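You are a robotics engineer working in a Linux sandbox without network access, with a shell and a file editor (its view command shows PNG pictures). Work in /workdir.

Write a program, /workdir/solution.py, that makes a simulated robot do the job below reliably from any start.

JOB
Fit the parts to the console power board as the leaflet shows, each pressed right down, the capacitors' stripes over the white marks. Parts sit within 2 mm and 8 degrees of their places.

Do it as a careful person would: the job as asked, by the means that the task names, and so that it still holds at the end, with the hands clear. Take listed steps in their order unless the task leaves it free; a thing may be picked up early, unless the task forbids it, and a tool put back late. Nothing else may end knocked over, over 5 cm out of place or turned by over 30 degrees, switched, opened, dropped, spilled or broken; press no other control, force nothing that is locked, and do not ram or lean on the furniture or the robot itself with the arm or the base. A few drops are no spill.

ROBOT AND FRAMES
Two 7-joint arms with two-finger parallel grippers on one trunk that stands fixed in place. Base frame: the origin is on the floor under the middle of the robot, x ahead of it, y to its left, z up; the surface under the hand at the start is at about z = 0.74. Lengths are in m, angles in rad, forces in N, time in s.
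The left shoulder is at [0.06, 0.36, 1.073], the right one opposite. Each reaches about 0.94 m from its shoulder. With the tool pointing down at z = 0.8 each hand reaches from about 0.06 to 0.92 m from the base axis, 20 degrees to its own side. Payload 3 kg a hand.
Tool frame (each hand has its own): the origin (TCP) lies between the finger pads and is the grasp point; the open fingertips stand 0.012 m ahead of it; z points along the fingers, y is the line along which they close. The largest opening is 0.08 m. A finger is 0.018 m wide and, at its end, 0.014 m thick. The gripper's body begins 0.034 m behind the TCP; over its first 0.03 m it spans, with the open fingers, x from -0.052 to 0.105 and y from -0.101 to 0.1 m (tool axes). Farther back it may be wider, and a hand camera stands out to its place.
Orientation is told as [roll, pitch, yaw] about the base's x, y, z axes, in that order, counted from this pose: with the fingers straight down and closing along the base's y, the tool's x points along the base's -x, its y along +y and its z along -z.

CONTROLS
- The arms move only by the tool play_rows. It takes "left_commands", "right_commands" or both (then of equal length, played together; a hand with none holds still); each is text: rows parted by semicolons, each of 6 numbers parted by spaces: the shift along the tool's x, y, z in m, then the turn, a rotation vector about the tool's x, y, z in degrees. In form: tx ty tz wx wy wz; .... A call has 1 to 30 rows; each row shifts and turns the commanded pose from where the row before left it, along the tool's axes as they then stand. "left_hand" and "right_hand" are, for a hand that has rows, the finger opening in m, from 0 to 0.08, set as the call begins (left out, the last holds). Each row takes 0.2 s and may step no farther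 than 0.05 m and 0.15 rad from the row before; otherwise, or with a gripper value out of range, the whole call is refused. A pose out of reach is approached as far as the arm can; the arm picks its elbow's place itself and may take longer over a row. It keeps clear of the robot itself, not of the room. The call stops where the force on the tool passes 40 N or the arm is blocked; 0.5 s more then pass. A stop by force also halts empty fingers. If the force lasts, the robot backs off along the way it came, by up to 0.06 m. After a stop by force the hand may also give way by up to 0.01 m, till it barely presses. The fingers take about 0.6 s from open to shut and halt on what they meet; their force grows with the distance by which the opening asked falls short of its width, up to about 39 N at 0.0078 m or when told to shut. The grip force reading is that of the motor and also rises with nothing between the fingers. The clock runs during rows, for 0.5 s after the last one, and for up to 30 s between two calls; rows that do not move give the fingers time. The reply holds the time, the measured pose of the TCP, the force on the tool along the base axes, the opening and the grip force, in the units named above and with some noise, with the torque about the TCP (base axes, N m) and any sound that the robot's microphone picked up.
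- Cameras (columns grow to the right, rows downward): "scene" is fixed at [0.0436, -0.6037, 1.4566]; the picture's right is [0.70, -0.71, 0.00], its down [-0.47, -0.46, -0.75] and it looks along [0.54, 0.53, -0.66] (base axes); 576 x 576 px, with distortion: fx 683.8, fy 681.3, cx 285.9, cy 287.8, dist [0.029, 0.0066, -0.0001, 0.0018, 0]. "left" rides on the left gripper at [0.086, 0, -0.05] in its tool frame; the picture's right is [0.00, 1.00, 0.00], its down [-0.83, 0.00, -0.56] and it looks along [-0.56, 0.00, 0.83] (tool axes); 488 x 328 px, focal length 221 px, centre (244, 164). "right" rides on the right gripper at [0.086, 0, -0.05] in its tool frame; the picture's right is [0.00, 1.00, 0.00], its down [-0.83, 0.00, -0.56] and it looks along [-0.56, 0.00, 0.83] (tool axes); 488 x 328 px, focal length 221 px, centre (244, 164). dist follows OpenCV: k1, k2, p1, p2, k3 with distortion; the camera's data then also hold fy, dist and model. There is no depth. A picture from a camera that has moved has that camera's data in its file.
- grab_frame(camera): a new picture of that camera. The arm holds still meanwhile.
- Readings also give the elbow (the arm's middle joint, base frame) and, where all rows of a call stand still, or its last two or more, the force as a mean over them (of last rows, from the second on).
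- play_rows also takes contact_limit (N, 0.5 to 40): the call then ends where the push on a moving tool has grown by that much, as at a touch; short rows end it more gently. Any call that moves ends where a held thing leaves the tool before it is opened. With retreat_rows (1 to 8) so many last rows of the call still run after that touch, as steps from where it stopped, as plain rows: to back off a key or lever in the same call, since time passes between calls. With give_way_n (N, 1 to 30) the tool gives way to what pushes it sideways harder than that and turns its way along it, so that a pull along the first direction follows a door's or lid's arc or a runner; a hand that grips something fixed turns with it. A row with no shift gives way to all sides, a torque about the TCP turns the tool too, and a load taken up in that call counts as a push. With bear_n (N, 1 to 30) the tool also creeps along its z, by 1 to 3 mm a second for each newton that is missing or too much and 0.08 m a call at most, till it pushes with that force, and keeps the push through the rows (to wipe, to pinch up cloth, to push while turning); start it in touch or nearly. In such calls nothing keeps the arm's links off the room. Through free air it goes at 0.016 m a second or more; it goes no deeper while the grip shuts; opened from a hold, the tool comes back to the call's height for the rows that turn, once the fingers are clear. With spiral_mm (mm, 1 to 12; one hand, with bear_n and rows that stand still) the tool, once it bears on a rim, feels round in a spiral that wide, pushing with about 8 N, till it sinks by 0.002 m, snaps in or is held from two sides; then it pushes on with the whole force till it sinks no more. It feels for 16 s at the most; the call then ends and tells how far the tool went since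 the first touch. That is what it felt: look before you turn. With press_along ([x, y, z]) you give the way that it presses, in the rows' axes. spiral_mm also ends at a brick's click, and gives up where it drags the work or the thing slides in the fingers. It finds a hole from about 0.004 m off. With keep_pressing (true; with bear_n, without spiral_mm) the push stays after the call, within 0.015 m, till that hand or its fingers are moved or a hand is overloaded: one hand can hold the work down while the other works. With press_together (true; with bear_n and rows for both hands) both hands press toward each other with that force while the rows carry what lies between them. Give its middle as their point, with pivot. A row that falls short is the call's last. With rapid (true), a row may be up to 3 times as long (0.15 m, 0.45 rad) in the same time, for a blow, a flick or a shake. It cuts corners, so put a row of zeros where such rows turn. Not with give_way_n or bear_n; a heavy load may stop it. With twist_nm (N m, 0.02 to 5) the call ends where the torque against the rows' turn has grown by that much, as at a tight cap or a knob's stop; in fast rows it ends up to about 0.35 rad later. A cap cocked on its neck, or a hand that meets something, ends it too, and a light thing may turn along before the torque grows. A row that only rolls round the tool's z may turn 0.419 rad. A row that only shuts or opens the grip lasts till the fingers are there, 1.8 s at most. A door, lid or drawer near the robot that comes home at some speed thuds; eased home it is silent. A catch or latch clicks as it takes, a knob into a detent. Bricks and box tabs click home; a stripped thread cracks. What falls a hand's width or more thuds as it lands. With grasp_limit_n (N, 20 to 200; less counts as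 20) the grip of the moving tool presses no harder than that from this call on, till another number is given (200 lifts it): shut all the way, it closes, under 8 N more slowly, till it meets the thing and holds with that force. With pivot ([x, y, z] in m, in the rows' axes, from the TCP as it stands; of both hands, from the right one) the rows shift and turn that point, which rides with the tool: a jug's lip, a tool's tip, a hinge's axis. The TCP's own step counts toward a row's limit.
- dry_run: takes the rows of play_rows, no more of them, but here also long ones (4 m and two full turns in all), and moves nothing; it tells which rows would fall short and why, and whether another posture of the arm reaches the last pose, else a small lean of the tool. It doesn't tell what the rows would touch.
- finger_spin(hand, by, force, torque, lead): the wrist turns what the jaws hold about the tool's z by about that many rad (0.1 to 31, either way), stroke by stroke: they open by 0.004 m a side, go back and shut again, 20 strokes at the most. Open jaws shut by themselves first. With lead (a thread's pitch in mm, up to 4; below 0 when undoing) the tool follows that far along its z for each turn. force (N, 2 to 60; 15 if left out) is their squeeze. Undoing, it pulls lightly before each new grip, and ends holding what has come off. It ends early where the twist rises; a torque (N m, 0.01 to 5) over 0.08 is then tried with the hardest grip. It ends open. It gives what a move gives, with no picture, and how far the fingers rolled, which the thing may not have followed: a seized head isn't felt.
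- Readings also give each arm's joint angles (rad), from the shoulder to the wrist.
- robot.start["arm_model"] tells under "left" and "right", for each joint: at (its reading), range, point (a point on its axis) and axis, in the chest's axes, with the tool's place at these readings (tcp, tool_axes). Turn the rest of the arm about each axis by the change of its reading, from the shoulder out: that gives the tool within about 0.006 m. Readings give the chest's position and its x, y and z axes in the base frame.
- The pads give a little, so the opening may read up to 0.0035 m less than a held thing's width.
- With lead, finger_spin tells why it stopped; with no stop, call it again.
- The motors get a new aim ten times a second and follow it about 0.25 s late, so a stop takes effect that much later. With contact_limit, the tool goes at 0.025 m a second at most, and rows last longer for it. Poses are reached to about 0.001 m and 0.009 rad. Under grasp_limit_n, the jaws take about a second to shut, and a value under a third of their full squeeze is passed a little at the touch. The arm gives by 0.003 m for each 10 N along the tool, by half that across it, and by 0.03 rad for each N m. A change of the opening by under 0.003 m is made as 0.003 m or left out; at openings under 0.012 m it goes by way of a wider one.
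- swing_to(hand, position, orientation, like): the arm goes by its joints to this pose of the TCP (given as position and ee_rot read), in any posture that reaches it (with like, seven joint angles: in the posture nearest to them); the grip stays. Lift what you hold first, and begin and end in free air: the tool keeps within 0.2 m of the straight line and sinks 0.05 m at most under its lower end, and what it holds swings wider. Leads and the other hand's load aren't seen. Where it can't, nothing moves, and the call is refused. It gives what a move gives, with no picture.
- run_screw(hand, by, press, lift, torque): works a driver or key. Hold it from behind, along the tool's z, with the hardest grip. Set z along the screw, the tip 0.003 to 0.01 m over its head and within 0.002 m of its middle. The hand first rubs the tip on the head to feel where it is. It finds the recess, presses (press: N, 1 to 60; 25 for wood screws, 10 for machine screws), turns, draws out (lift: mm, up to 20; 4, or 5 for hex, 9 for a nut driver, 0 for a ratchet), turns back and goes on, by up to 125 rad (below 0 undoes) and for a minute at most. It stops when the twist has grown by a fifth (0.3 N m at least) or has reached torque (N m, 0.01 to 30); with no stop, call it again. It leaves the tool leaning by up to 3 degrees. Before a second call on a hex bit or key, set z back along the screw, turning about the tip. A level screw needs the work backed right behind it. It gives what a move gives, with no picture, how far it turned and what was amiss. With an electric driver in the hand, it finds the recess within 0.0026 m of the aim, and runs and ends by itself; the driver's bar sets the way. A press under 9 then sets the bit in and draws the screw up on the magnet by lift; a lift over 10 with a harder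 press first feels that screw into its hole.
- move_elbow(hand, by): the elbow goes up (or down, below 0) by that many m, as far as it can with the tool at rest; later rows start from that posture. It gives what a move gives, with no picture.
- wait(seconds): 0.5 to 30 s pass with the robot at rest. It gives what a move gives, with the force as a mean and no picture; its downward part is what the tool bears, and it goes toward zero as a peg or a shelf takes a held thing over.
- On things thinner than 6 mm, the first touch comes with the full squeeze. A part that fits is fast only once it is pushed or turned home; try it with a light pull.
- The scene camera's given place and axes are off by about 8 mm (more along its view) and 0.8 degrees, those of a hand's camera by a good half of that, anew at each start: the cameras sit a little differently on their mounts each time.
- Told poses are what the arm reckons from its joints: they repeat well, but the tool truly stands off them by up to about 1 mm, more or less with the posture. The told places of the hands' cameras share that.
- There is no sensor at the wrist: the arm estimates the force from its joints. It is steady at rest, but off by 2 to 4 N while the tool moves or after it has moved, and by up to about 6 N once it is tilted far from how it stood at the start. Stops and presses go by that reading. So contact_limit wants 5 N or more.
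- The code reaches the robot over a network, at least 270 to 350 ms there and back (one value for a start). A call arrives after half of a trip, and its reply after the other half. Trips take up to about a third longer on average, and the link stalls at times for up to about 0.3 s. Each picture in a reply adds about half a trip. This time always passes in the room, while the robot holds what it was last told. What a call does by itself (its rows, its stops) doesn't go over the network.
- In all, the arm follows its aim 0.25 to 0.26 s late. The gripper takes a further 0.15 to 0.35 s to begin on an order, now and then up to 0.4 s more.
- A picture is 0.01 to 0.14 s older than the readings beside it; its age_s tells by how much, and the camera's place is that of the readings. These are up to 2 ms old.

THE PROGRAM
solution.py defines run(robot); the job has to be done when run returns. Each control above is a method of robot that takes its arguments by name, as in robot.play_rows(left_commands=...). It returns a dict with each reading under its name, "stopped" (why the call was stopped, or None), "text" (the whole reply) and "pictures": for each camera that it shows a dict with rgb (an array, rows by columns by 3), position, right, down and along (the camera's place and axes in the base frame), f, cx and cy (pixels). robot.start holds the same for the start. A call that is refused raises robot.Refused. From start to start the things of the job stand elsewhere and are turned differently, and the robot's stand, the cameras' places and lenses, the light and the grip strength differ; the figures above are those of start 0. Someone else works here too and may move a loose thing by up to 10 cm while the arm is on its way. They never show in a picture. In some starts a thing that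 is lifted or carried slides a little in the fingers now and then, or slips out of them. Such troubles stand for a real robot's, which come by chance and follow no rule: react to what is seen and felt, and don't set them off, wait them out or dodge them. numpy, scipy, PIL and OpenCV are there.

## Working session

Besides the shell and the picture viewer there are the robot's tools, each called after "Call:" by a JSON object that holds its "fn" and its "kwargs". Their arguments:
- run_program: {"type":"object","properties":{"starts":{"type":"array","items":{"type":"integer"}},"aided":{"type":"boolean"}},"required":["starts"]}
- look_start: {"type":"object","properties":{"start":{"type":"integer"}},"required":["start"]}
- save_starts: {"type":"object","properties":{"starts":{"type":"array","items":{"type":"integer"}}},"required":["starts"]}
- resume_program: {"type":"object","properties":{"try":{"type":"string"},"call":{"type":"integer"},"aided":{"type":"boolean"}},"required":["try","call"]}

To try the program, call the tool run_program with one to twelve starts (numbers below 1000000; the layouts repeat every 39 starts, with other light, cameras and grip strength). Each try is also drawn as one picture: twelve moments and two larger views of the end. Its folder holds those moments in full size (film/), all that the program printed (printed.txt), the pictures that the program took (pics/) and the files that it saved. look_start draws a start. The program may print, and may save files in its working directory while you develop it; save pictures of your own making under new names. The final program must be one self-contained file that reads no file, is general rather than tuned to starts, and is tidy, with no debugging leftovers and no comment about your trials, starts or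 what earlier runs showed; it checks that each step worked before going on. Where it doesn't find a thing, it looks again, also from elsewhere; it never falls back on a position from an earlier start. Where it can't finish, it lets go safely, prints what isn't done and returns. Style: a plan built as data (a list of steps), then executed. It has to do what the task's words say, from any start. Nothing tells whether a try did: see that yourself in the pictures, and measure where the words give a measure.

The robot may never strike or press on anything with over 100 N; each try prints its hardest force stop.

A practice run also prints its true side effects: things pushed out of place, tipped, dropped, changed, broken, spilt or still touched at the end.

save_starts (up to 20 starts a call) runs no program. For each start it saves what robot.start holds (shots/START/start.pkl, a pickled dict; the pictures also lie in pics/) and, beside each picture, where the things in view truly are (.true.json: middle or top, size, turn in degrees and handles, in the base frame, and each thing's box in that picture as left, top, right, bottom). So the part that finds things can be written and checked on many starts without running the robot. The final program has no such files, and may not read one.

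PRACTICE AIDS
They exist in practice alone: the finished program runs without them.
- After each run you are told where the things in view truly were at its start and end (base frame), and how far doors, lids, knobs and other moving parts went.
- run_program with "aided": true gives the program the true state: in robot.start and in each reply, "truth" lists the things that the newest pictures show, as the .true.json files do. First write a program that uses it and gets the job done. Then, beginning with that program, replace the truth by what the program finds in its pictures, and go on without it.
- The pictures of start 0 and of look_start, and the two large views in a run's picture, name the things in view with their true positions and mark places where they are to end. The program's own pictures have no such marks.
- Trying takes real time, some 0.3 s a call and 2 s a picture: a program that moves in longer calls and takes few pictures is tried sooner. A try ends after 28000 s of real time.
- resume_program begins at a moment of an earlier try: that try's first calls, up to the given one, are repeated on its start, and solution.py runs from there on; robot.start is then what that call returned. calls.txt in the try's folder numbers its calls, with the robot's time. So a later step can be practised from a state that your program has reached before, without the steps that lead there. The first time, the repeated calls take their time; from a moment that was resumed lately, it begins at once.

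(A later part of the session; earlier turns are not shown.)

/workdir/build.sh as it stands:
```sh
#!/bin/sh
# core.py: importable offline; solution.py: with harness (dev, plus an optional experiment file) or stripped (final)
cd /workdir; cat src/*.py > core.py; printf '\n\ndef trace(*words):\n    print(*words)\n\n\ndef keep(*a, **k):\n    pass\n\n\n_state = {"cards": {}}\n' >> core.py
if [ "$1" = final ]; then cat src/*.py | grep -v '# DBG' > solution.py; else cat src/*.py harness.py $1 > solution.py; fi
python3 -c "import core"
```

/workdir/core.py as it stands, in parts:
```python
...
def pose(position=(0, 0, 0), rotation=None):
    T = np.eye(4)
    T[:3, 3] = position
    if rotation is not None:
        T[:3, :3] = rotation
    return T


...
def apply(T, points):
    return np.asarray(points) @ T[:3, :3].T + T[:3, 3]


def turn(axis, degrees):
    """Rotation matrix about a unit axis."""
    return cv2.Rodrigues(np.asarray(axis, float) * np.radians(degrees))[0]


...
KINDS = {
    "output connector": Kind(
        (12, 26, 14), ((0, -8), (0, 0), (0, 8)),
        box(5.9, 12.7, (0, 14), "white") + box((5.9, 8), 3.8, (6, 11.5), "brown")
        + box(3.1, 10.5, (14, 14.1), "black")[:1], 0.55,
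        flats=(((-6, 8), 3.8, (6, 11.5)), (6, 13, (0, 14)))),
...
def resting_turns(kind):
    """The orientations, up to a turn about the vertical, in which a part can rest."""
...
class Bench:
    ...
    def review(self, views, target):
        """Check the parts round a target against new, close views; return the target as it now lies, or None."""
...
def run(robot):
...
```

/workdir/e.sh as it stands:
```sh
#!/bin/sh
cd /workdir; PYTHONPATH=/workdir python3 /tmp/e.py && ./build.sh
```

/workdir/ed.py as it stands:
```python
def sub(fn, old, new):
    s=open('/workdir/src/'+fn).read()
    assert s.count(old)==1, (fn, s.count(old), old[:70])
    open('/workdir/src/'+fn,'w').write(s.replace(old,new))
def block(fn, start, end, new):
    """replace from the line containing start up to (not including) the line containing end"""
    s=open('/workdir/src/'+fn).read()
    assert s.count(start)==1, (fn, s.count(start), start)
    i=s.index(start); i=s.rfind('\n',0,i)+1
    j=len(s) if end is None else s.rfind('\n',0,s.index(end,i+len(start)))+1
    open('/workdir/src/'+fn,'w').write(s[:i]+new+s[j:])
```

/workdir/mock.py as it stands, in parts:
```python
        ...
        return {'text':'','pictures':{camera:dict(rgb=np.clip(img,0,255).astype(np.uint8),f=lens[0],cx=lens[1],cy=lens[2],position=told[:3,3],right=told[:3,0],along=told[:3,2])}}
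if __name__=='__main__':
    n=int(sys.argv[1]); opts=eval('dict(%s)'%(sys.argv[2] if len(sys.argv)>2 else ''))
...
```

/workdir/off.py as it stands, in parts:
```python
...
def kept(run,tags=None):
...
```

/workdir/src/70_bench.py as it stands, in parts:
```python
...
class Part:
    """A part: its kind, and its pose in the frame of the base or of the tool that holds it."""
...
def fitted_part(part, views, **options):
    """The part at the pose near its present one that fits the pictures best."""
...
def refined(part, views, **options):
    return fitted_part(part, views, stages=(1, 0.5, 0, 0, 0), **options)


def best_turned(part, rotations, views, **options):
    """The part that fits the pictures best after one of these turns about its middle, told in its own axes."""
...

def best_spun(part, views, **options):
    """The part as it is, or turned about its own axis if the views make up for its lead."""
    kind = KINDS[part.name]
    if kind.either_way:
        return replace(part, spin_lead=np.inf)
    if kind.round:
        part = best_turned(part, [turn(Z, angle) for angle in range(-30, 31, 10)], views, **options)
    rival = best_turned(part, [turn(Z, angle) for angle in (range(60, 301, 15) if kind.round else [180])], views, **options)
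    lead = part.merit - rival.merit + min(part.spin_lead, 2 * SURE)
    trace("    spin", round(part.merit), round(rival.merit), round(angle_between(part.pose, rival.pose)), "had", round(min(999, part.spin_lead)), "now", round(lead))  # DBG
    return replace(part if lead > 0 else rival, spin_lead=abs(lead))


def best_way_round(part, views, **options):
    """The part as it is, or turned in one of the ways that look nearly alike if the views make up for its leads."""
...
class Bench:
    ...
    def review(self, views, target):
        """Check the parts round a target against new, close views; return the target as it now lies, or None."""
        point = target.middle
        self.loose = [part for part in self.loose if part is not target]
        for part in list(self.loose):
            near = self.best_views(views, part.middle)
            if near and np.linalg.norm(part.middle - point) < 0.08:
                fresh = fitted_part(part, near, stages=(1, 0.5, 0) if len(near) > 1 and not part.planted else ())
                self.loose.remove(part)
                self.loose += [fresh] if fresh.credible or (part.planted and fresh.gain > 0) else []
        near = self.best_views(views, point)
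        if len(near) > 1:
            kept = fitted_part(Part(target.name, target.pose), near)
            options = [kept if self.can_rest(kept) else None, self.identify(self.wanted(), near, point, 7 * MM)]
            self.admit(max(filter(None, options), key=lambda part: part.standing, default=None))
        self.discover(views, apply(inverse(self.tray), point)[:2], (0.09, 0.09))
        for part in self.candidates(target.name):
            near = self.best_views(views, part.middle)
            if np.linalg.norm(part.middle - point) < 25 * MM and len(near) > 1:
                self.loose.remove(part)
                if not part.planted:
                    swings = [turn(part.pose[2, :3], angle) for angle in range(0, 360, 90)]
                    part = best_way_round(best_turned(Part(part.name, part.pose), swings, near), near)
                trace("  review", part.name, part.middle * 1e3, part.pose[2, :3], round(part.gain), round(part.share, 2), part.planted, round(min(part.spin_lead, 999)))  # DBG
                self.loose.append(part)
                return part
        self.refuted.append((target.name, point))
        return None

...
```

View /workdir/v/a.png

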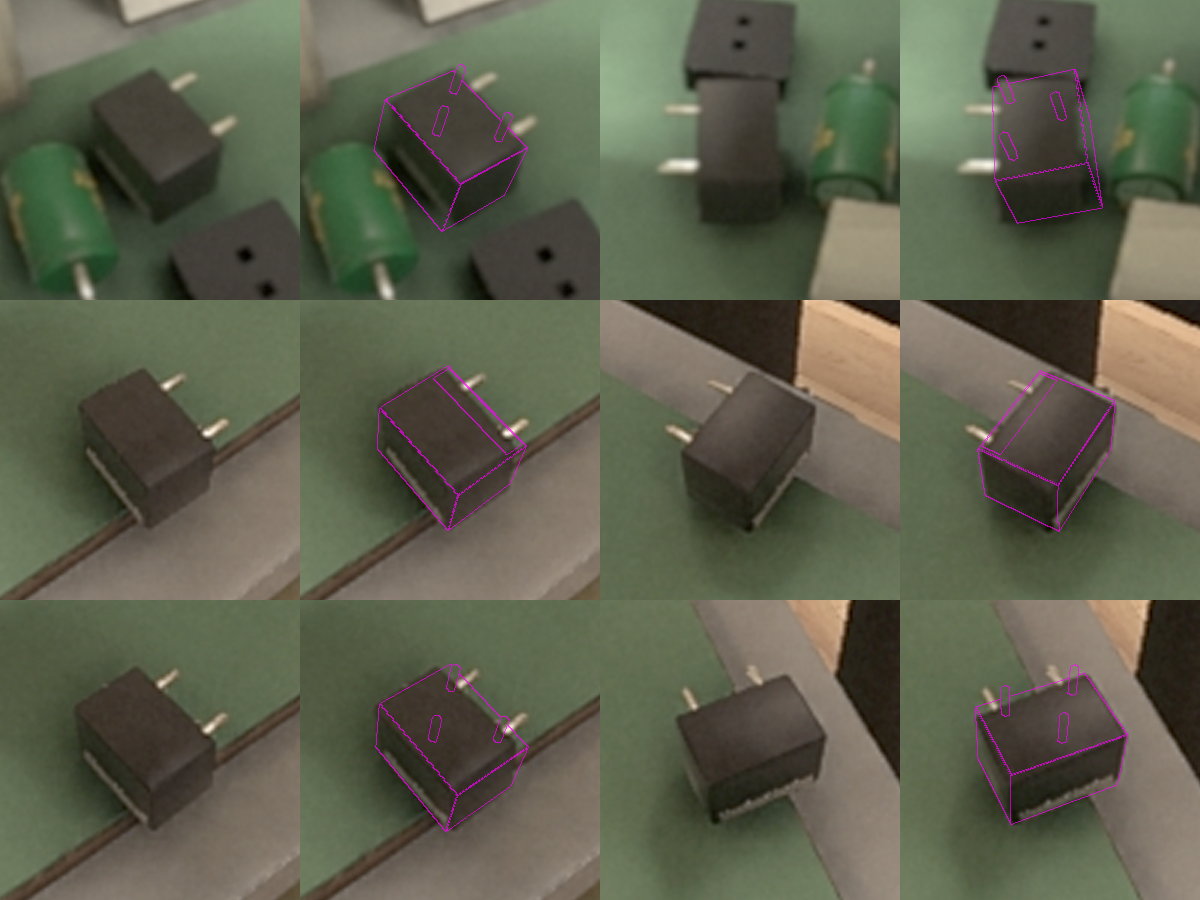

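```bash
cd /workdir && cat src/40_fit.py src/50_search.py
```

```text
# ----------------------------------------------------------------- fitting shapes to pictures


NEAREST = 0.01
GROUNDS = ("beyond", "other", "table", "mat", "pad", "board")


def cut_off(corners):
    """What is left of a face, given in a camera's frame, in front of the lens."""
    kept = []
    for a, b in zip(corners, np.roll(corners, -1, 0)):
        if a[2] >= NEAREST:
            kept.append(a)
        if (a[2] < NEAREST) != (b[2] < NEAREST):
            kept.append(a + (b - a) * (NEAREST - a[2]) / (b[2] - a[2]))
    return np.reshape(kept, (-1, 3))


def draw(shape, local, lens, window, fine=1):
    """Labels and inverse depths of a shape, posed in a camera's frame, in a window of pixels."""
    left, top, width, height = window
    f = lens[0] * fine
    centre = (lens[1:] - (left, top) + 0.5) * fine - 0.5

    def fixed_point(points):
        return np.round(16 * (f * points[:, :2] / np.maximum(points[:, 2:], NEAREST) + centre)).astype(np.int32)

    corners = apply(local, shape.corners)
    fixed, all_in_front = fixed_point(corners), corners[:, 2].min() >= NEAREST
    normals = shape.normals @ local[:3, :3].T
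    levels = np.sum(normals * apply(local, shape.anchors), axis=1)
    labels = np.zeros((height * fine, width * fine), np.uint8)
    nearness = np.zeros(labels.shape, np.float32)
    columns = ((np.arange(width * fine) - centre[0]) / f).astype(np.float32)
    rows = ((np.arange(height * fine) - centre[1]) / f).astype(np.float32)
    for index in np.flatnonzero(levels < -2e-4):
        span = slice(*shape.spans[index])
        outline = fixed[span] if all_in_front else fixed_point(cut_off(corners[span]))
        if len(outline) < 3:
            continue
        x0, y0 = np.maximum(outline.min(0) >> 4, 0)
        x1, y1 = np.minimum((outline.max(0) >> 4) + 2, labels.shape[::-1])
        if x1 <= x0 or y1 <= y0:
            continue
        mask = np.zeros((y1 - y0, x1 - x0), np.uint8)
        cv2.fillConvexPoly(mask, outline - (x0 << 4, y0 << 4), 1, shift=4)
        a, b, c = (normals[index] / levels[index]).astype(np.float32)
        near = (a * columns[x0:x1] + c) + (b * rows[y0:y1])[:, None]
        front = (near > nearness[y0:y1, x0:x1]) & mask.view(bool)
        np.copyto(nearness[y0:y1, x0:x1], near, where=front)
        np.copyto(labels[y0:y1, x0:x1], np.uint8(shape.labels[index]), where=front)
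    return labels, nearness


def blurred(image, sigma):
    return cv2.GaussianBlur(image, (0, 0), sigma, borderType=cv2.BORDER_REPLICATE)


def filled_in(image, known, sigma):
    """The image smoothed over its known pixels and carried on into the others."""
    weight = known.astype(np.float32)
    stack = np.dstack([image * weight[..., None], weight])
    total = blurred(stack, sigma)
    for share in (1e-2, 1e-4, 1e-6):
        stack = cv2.resize(stack, None, fx=0.4, fy=0.4, interpolation=cv2.INTER_AREA)
        total += share * cv2.resize(blurred(stack, sigma), weight.shape[::-1], interpolation=cv2.INTER_LINEAR)
        if min(stack.shape[:2]) < 3:
            break
    return total[..., :-1] / (total[..., -1:] + 1e-12)


def contrast(change, colour):
    """A change of colour in units of what shading and grain can cause: brightness and two hues."""
    level = colour.mean(-1) + 0.02
    step = change.mean(-1)
    hue = change - (step / level)[..., None] * colour
    hue_spread = 0.06 + 0.06 * level
    return np.stack([step / (0.05 + 0.13 * level), (hue[..., 0] - hue[..., 1]) / hue_spread,
                     (hue[..., 2] - 0.5 * (hue[..., 0] + hue[..., 1])) / (1.4 * hue_spread)], -1)


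def mismatch(seen, expected):
    """From 0 for like colours to 1 for unlike ones."""
    square = np.sum(contrast(seen - expected, expected) ** 2, -1)
    return square / (square + 4)


def nearest_shade(seen, material, play=0.0, dim=1.0):
    """The colour nearest to the one seen that the material can have; `dim` allows for deeper shadow."""
    colour, darkest, brightest = MATERIALS[material]
    colour = np.array(colour, np.float32)
    shade = np.clip(seen.mean(-1, keepdims=True) / colour.mean(), dim * darkest, brightest)
    limit = play * shade * colour.mean()
    return shade * colour + np.clip(seen - shade * colour, -limit, limit)


def mat_colour(views):
    """The colour in which a camera shows the mat, which then serves as its grey card."""
    pixels = np.vstack([blurred(view.rgb.astype(np.float32), 2)[::4, ::4].reshape(-1, 3) for view in views]) + 1
    ratios = pixels / pixels[:, 1:2]
    usual = np.array(MATERIALS["mat"][0])
    for reach in (0.12, 0.06, 0.04):
        green = np.all(np.abs(ratios - usual) < reach, axis=1) & (pixels[:, 1] > 30)
        usual = np.median(ratios[green], 0)
    return usual * np.median(pixels[green, 1])


def balanced(rgb, card, even_out):
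    """The picture in the colours of MATERIALS; `even_out` also lifts the shadows that lie on the mat."""
    mat = np.array(MATERIALS["mat"][0], np.float32)
    image = rgb * (mat / card).astype(np.float32)
    if even_out:
        small = cv2.resize(image, None, fx=0.25, fy=0.25, interpolation=cv2.INTER_AREA)
        green = np.all(np.abs(small / (small[..., 1:2] + 1e-3) - mat) < 0.045, axis=-1) & (small[..., 1] > 0.35)
        green = cv2.erode(green.astype(np.uint8), np.ones((3, 3), np.uint8)).astype(np.float32)
        sums = blurred(np.dstack([green * small[..., 1], green]), 4)
        sums += 0.03 * blurred(sums, 16) + 1e-4
        image /= cv2.resize(sums[..., 0] / sums[..., 1], image.shape[1::-1])[..., None]
    return image


def finger_nearness(view, tool, opening):
    """Inverse depth of a hand's fingers over the whole picture, drawn a little too large."""
    window = (0, 0, *view.rgb.shape[1::-1])
    nearness = draw(finger_shape(opening), inverse(view.camera) @ tool, view.lens, window)[1]
    return cv2.dilate(nearness, np.ones((3, 3), np.uint8))


def background(view, window, known, wanted):
    """What a window of a picture would show at the wanted pixels, judged by the known ones on the same ground."""
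    colours = filled_in(view.colours[window], known, 2.0)
    if view.ground is not None:
        for ground in ("beyond", "table", "mat"):
            on = view.ground[window] == GROUNDS.index(ground)
            if np.any(on & wanted) and 20 < np.sum(on & known) < np.sum(known):
                colours[on] = filled_in(view.colours[window], on & known, 2.0)[on]
    return colours[wanted]


def compare(shape, T, view, soften=0.0, steps=True, whole=None):
    """How well a posed shape explains a picture; as a piece of a `whole`, its faces may have any colour but its pins.

    Returns two areas in mm2 (what it explains better than the surroundings would, and what it covers),
    and the normal equations for a step of the pose in the base frame."""
    fine = 2 if soften else 3
    sigma = np.hypot(0.75, soften)
    rim = int(1.5 + 1.5 * sigma)
    local = inverse(view.camera) @ T
    pixels, depths = view.project(apply(T, (whole or shape).corners))
    x0, y0 = np.maximum(pixels.min(0) - rim - 5, 0).astype(int)
    x1, y1 = np.minimum(pixels.max(0) + rim + 6, view.rgb.shape[1::-1]).astype(int)
    if depths.min() < 0.03 or x1 - x0 < 20 or y1 - y0 < 20:
        return np.zeros(2), np.zeros((6, 6)), np.zeros(6)
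    size = (x1 - x0, y1 - y0)
    labels, nearness = draw(shape, local, view.lens, (x0, y0, *size), fine)
    if whole not in (None, shape):
        nearness = draw(whole, local, view.lens, (x0, y0, *size), fine)[1]
    sharp = view.colours[y0:y1, x0:x1]
    seen = blurred(sharp, soften) if soften else sharp
    coarse = labels[fine // 2::fine, fine // 2::fine]
    nearness = nearness[fine // 2::fine, fine // 2::fine]
    around = np.ones((2 * rim + 1,) * 2, np.uint8)
    reach = cv2.dilate(nearness, around)
    nearness = np.where(nearness > 0, cv2.dilate(nearness, around[:3, :3]), reach)
    usable = (reach > 0) & ~(view.hidden[y0:y1, x0:x1] > nearness)

    inner = cv2.erode(coarse, around[:3, :3]) == cv2.dilate(coarse, around[:3, :3])
    weight = ((0.03 + inner) * usable).ravel()
    count = len(shape.materials) + 1
    total = np.bincount(coarse.ravel(), weight, count) + 1e-6
    means = np.column_stack([np.bincount(coarse.ravel(), weight * sharp[..., c].ravel(), count) for c in range(3)])
    table = np.zeros((count, 4), np.float32)
    for label, material in enumerate(shape.materials, 1):
        play = 2.0 if whole and material != "pin" else 0.07
        table[label] = (*nearest_shade(means[label] / total[label], material, play, view.dim), 1)
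    layer = blurred(cv2.resize(table[labels], size, interpolation=cv2.INTER_AREA), sigma)
    behind = background(view, np.s_[y0:y1, x0:x1], reach == 0, usable)
    seen, cover = seen[usable], layer[usable][:, 3]
    expected = layer[usable][:, :3] + (1 - cover[:, None]) * behind
    depth = 1 / nearness[usable]
    cell = (depth / view.lens[0] / MM) ** 2
    without, within = mismatch(seen, behind), mismatch(seen, expected)
    if view.ground is not None:
        for ground, material in (("pad", "black"), ("other", "grey")):
            on = view.ground[y0:y1, x0:x1][usable] == GROUNDS.index(ground)
            seen_odd, expected_odd = (mismatch(c[on], nearest_shade(c[on], material, 0.04)) for c in (seen, expected))
            without[on] = np.minimum(without[on], seen_odd)
            within[on] = np.minimum(within[on], np.maximum(seen_odd, expected_odd))
    areas = np.array([np.sum(cell * (without - within)), np.sum(cell * cover)])
    if not steps:
        return areas, None, None

    rows, columns = np.nonzero(usable)
    rays = np.column_stack([(columns + x0 - view.lens[1]) / view.lens[0],
                            (rows + y0 - view.lens[2]) / view.lens[0], np.ones(len(rows))])
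    slopes = []
    for dx, dy in ((1, 0), (0, 1)):
        slope = cv2.Sobel(layer, cv2.CV_32F, dx, dy, ksize=1, scale=0.5)[usable]
        slopes.append(contrast(slope[:, :3] - slope[:, 3:] * behind, expected))
    error = contrast(seen - expected, expected)
    trust = 1 / (1 + np.sum(error ** 2, -1) / 4)
    along = np.stack([slopes[0], slopes[1], -slopes[0] * rays[:, :1] - slopes[1] * rays[:, 1:2]], -1)
    along = -(along * (view.lens[0] / depth)[:, None, None]) @ view.camera[:3, :3].T
    lever = apply(view.camera, rays * depth[:, None]) - apply(T, shape.corners.mean(0))
    jacobian = np.concatenate([along, np.cross(lever[:, None], along)], -1)
    jacobian = (jacobian * np.sqrt(trust)[:, None, None]).reshape(-1, 6)
    error = (error * np.sqrt(trust)[:, None]).ravel()
    return areas, jacobian.T @ jacobian, jacobian.T @ error


def fit_shape(shape, T, views, spread=(5, 5, 3, 15, 15, 30), axes=np.eye(3), stages=(2, 2, 2, 1, 1, 1, 0, 0, 0, 0)):
    """The pose near T at which a shape fits the pictures best, and the areas of `compare` for each picture.

    `spread` is the doubt about T along and about the given axes, in mm and degrees."""
    centre = shape.corners.mean(0)
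    basis = np.kron(np.eye(2), axes)
    scale = np.r_[np.array(spread[:3]) * MM, np.radians(spread[3:])]
    prior = basis @ np.diag(60 / scale ** 2) @ basis.T
    start = T
    for soften in stages:
        results = [compare(shape, T, view, soften) for view in views]
        off = np.r_[apply(T, centre) - apply(start, centre), to_vector(T @ inverse(start))[3:]]
        step = 1.4 * np.linalg.solve(sum(r[1] for r in results) + 1.4 * prior, sum(r[2] for r in results) - prior @ off)
        step /= max(1.0, np.linalg.norm(step[:3]) / (2 * MM), np.linalg.norm(step[3:]) / 0.2)
        T = pose(apply(T, centre)) @ from_vector(step) @ pose(-apply(T, centre)) @ T
    return T, np.array([compare(shape, T, view, steps=False)[0] for view in views])


# ------------------------------------------------------------------ searching for loose parts

CELL = 1.5 * MM
LAYER = 3 * MM
DIRECTIONS = 6
NAMES = list(MATERIALS)


def resting_turns(kind):
    """The orientations, up to a turn about the vertical, in which a part can rest."""
    on_side = [frame(X, Z), frame(X, -Z), frame(X, Y), frame(X, -Y)]
    if kind.either_way:
        on_side = on_side[::2]
    if min(kind.size) < 0.5 * max(kind.size) and not kind.round:
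        on_side = [R for R in on_side if abs(R[2, np.argmin(kind.size)]) > 0.5]
    return on_side + [np.eye(3), turn(X, 180)]


class Template:
    """A resting part seen from above: points with their materials, and points on its edges."""

    def __init__(self, kind, rotation):
        corners = kind.shape.corners @ rotation.T
        low, high = corners.min(0), corners.max(0)
        self.rest = pose(-np.r_[(low + high)[:2] / 2, low[2]], rotation)
        self.yaws = np.arange(0, 180 if kind.either_way and abs(rotation[2, 2]) > 0.5 else 360, 12)
        fine, half = 3, 20
        above = pose((0, 0, 2.0), np.diag([1.0, -1, -1]))
        lens = np.array([2.0 / CELL, half, half])
        labels, nearness = draw(kind.shape, inverse(above) @ self.rest, lens, (0, 0, 2 * half, 2 * half), fine)
        channel = np.array([-1] + [NAMES.index(name) for name in kind.shape.materials])[labels]
        height = np.clip(2.0 - 1 / np.maximum(nearness, 1e-6), 0, high[2] - low[2]).astype(np.float32)
        if kind.round and abs(rotation[2, 2]) < 0.5:
            height = np.minimum(height, 0.75 * height.max())
        rows, columns = np.indices(labels.shape)
        plane = np.dstack([(columns + 0.5) / fine - 0.5 - half, half + 0.5 - (rows + 0.5) / fine]) * CELL

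        pins = channel == NAMES.index("pin")
        inside = (channel >= 0) & (((rows % 6 == 1) & (columns % 6 == 1)) | (pins & (rows % 3 == 1) & (columns % 3 == 1)))
        self.areas = np.column_stack([plane[inside], height[inside]])
        self.channels = channel[inside]
        self.area_weights = np.where(pins[inside], 4.5, 9.0).astype(np.float32)

        relief = blurred(np.dstack([channel == c for c in np.unique(channel)] + [height / (5 * MM)]).astype(np.float32), 1)
        gx, gy = cv2.Sobel(relief, -1, 1, 0), -cv2.Sobel(relief, -1, 0, 1)
        strength = np.sum(gx ** 2 + gy ** 2, -1)
        free = strength > 6
        chosen = []
        for row, column in sorted(zip(*np.nonzero(free)), key=lambda at: -strength[at]):
            if free[row, column]:
                chosen.append((row, column))
                free[max(row - 3, 0):row + 4, max(column - 3, 0):column + 4] = False
        chosen = tuple(np.transpose(chosen[::2]))
        self.edges = np.column_stack([plane[chosen], cv2.dilate(height, np.ones((5, 5), np.uint8))[chosen]])
        self.normals = 0.5 * np.degrees(np.arctan2(2 * np.sum(gx * gy, -1), np.sum(gx ** 2 - gy ** 2, -1)))[chosen]
        self.total = self.area_weights.sum() + EDGE_WEIGHT * len(self.edges)


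EDGE_WEIGHT = 14.0
SHADES = 40


@cache
def templates(name):
    return [Template(KINDS[name], rotation) for rotation in resting_turns(KINDS[name])]


@cache
def material_table():
    """For every colour: how much better each material explains it than the mat or the table does."""
    levels = (np.arange(SHADES, dtype=np.float32) + 0.5) ** 1.5 * (2.2 / SHADES ** 1.5)
    seen = np.stack(np.meshgrid(levels, levels, levels, indexing="ij"), -1).reshape(-1, 3)
    costs = np.column_stack([mismatch(seen * 1.6, nearest_shade(seen, name, 0.02) * 1.6) for name in NAMES])
    ground = costs[:, :2].min(1, keepdims=True)
    return np.column_stack([ground - costs, ground]).astype(np.float32)


def material_scores(image, on_pad):
    """The table's rows for each pixel; black counts as ground where a pad is expected."""
    bins = np.minimum(SHADES * (np.maximum(image, 0) / 2.2) ** (1 / 1.5), SHADES - 1).astype(np.int32)
    scores = material_table()[(bins[..., 0] * SHADES + bins[..., 1]) * SHADES + bins[..., 2]]
    return scores - (on_pad * np.maximum(scores[..., NAMES.index("black")], 0))[..., None]


def edge_scores(image):
    """How clearly an edge of each direction runs through each pixel."""
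    image = np.log(image + 0.15)
    gx, gy = cv2.Sobel(image, -1, 1, 0, scale=0.25), cv2.Sobel(image, -1, 0, 1, scale=0.25)
    xx, xy, yy = (np.sum(a * b, -1, keepdims=True) for a, b in ((gx, gx), (gx, gy), (gy, gy)))
    twice = np.radians(np.arange(DIRECTIONS, dtype=np.float32) * 360 / DIRECTIONS)
    return np.maximum((xx - yy) * np.cos(twice) + 2 * xy * np.sin(twice), -0.3 * (xx + yy)) / (xx + yy + 0.06) - 0.2


def evidence(views, centre, half, floor, layers):
    """Material and edge scores on level planes round a point, averaged over the views that see it."""
    count = 2 * half + 1
    total = np.zeros((layers, count, count, len(NAMES) + 1 + DIRECTIONS), np.float32)
    weight = np.zeros((layers, count, count, 1), np.float32)
    across = np.arange(-half, half + 1) * CELL
    grid = np.stack(np.meshgrid(floor + np.arange(layers) * LAYER, centre[1] + across, centre[0] + across, indexing="ij")[::-1], -1)
    for view in views:
        on_pad = view.ground == GROUNDS.index("pad")
        image = np.dstack([blurred(view.colours, 0.7), view.hidden + 1, on_pad]).astype(np.float32)
        flat = np.vstack([view.flat(image, pose((0, 0, floor + layer * LAYER)), centre, (half * CELL,) * 2, CELL)
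                          for layer in range(layers)])
        depths = ((grid - view.camera[:3, 3]) @ view.camera[:3, 2]).reshape(flat.shape[:2])
        seen = (flat[..., 3] > 0.99) & ((flat[..., 3] - 1) * depths < 1)
        seen = cv2.erode(seen.astype(np.uint8), np.ones((3, 3), np.uint8))
        scores = np.dstack([material_scores(flat[..., :3], flat[..., 4]), edge_scores(flat[..., :3])])
        total += (scores * seen[..., None]).reshape(total.shape)
        weight += seen.reshape(weight.shape)
    return total / np.maximum(weight, 1)


def propose(names, views, centre, reach, levels):
    """Rough resting poses for kinds of parts near a point, best first: (score, name, pose).

    `levels` are the heights of what a part may rest on there."""
    radius = int(np.ceil(reach / CELL))
    half = radius + 18
    floor = min(levels)
    layers = int((max(levels) - floor + 45 * MM) / LAYER) + 1
    volume = evidence(views, centre, half, floor, layers)
    strides = np.array(volume.strides[:3])[::-1] // volume.itemsize
    steps = np.array([(i, j) for i in range(-radius, radius + 1) for j in range(-radius, radius + 1)])
    bases = (steps + half) @ strides[:2]
    values = volume.ravel()
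    found = []
    for name, level in itertools.product(names, levels):
        for template in templates(name):
            points = np.vstack([template.areas, template.edges])
            weights = np.r_[template.area_weights, np.full(len(template.edges), EDGE_WEIGHT, np.float32)]
            spins = np.array([turn(Z, yaw) for yaw in template.yaws])
            cells = np.round((points @ spins.transpose(0, 2, 1) + (0, 0, level - floor)) / (CELL, CELL, LAYER))
            bins = np.round((template.normals + template.yaws[:, None]) * DIRECTIONS / 180) % DIRECTIONS
            channels = np.hstack([np.tile(template.channels, (len(spins), 1)), len(NAMES) + 1 + bins])
            offsets = (cells @ strides + channels).astype(np.int32)
            sparse = np.flatnonzero(np.all((steps + radius) % 2 == 0, axis=1))
            scores = values[bases[sparse, None, None] + offsets] @ weights
            for _ in range(2):
                step, spin = np.unravel_index(np.argmax(scores), scores.shape)
                scores[:, (spin + np.arange(-3, 4)) % len(spins)] = -np.inf
                near = np.flatnonzero(np.abs(steps - steps[sparse[step]]).max(1) <= 1)
                close = (spin + np.arange(-1, 2)) % len(spins)
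                exact = values[bases[near, None, None] + offsets[close]] @ weights
                step, spin = np.unravel_index(np.argmax(exact), exact.shape)
                T = pose((*(centre + steps[near[step]] * CELL), level), spins[close[spin]]) @ template.rest
                found.append((exact.max() / template.total ** 0.4, name, T))
    return sorted(found, key=lambda item: -item[0])
```

```bash
cd /workdir && cat > t45.py <<'E'
# evaluate review on kept views against truth
from off import *
import glob,os
core.trace=lambda *a:0
def job(run):
    out=[]
    for tag,c,V,th in kept(run,['review']):
        if run.endswith('start7') and (200<c<400 or c>760): continue
        B=th['bench']; part=min(B.loose,key=lambda p:np.linalg.norm(p.middle-th['before'].middle))
        if len(sys.argv)>2 and part.name.split()[0] not in sys.argv[2].split(','): continue
        ts=[t for v in V for t in (v.truth or []) if t['name']==part.name and np.linalg.norm(np.subtract(t['centre'],part.middle))<0.02]
        t0=time.process_time(); p=B.review(V,part); dt=time.process_time()-t0
        if not ts: out.append((run,c,part.name,'absent',p is not None,0,0,dt)); continue
        if p is None: out.append((run,c,part.name,'missed',0,0,0,dt)); continue
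        t=ts[0]; cs=KINDS[p.name].shape.corners; mid=apply(p.pose,(cs.min(0)+cs.max(0))/2)
        out.append((run,c,part.name,'ok',np.linalg.norm(mid-t['centre'])*1e3,abs(np.degrees(np.arccos(np.clip(p.pose[2,2],-1,1)))-t['tilt']),p.share,dt))
    return out
if __name__=='__main__':
    from multiprocessing import Pool
    runs=sorted(os.path.basename(d) for pre in sys.argv[1].split(',') for d in glob.glob(f'runs/{pre}*'))
    R=sum(Pool(2).map(job,runs,1),[])
    ok=[r for r in R if r[3]=='ok']
    print(len(R),'median err',np.median([r[4] for r in ok]).round(2),np.median([r[5] for r in ok]).round(1),'cpu',np.mean([r[7] for r in R]).round(1))
    for r in R:
        if r[3]=='missed' or (r[3]=='absent' and r[4]) or (r[3]=='ok' and (r[4]>2.5 or r[5]>10)): print(*[round(float(x),2) if isinstance(x,float) else x for x in r[:7]])
E
export OMP_NUM_THREADS=1 OPENBLAS_NUM_THREADS=1; time python3 t45.py 015
```

```text
147 median err 0.82 0.9 cpu 4.0
015_start11 147 mains connector ok 6.96 75.73 0.36
015_start13 121 mains connector ok 4.73 83.62 0.25
015_start13 140 mains connector ok 4.03 81.21 0.27
real	5m17.068s
user	9m45.344s
sys	0m5.028s
```

```bash
cd /workdir && cat > /tmp/e.py <<'E'
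from ed import *
sub('70_bench.py','''def best_spun(part''','''def best_lying(part, views):
    """The part as it is, or laid level on one of its sides and turned by quarters, as fits the pictures best."""
    kind = KINDS[part.name]
    if kind.round:
        return best_turned(part, [turn(part.pose[2, :3], angle) for angle in range(0, 360, 90)], views)
    level = levelled(part)
    up = level[2, :3]
    spins = [R for R in Rotation.create_group("O").as_matrix() if any(up @ R @ rest[2] > 0.9 for rest in resting_turns(kind))]
    rivals = [fitted_part(Part(part.name, level @ pose(kind.middle - R @ kind.middle, R)), views, stages=(1,)) for R in spins]
    rivals.sort(key=lambda rival: -rival.merit)
    return max((refined(rival, views) for rival in [part, *rivals[:3]]), key=lambda rival: rival.merit)


def levelled(part):
    """The pose of a part when it is tipped about its middle on to the nearest of its sides."""
    up = part.pose[2, :3]
    side = part.pose[:3, np.argmax(np.abs(up))] * np.sign(up[np.argmax(np.abs(up))])
    tip = Rotation.align_vectors([Z], [side])[0].as_matrix()
    return pose(part.middle - tip @ part.middle, tip) @ part.pose


def best_spun(part''')
sub('70_bench.py','''                    swings = [turn(part.pose[2, :3], angle) for angle in range(0, 360, 90)]
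                    part = best_way_round(best_turned(Part(part.name, part.pose), swings, near), near)
''','''                    part = best_way_round(best_lying(Part(part.name, part.pose), near), near)
''')
E
./e.sh; export OMP_NUM_THREADS=1 OPENBLAS_NUM_THREADS=1; time python3 t45.py 015 mains,output,copper,transformer,film,bridge,transistor,disc
```

```text
84 median err 0.76 0.5 cpu 4.0
real	3m4.626s
user	5m34.021s
sys	0m2.985s
```

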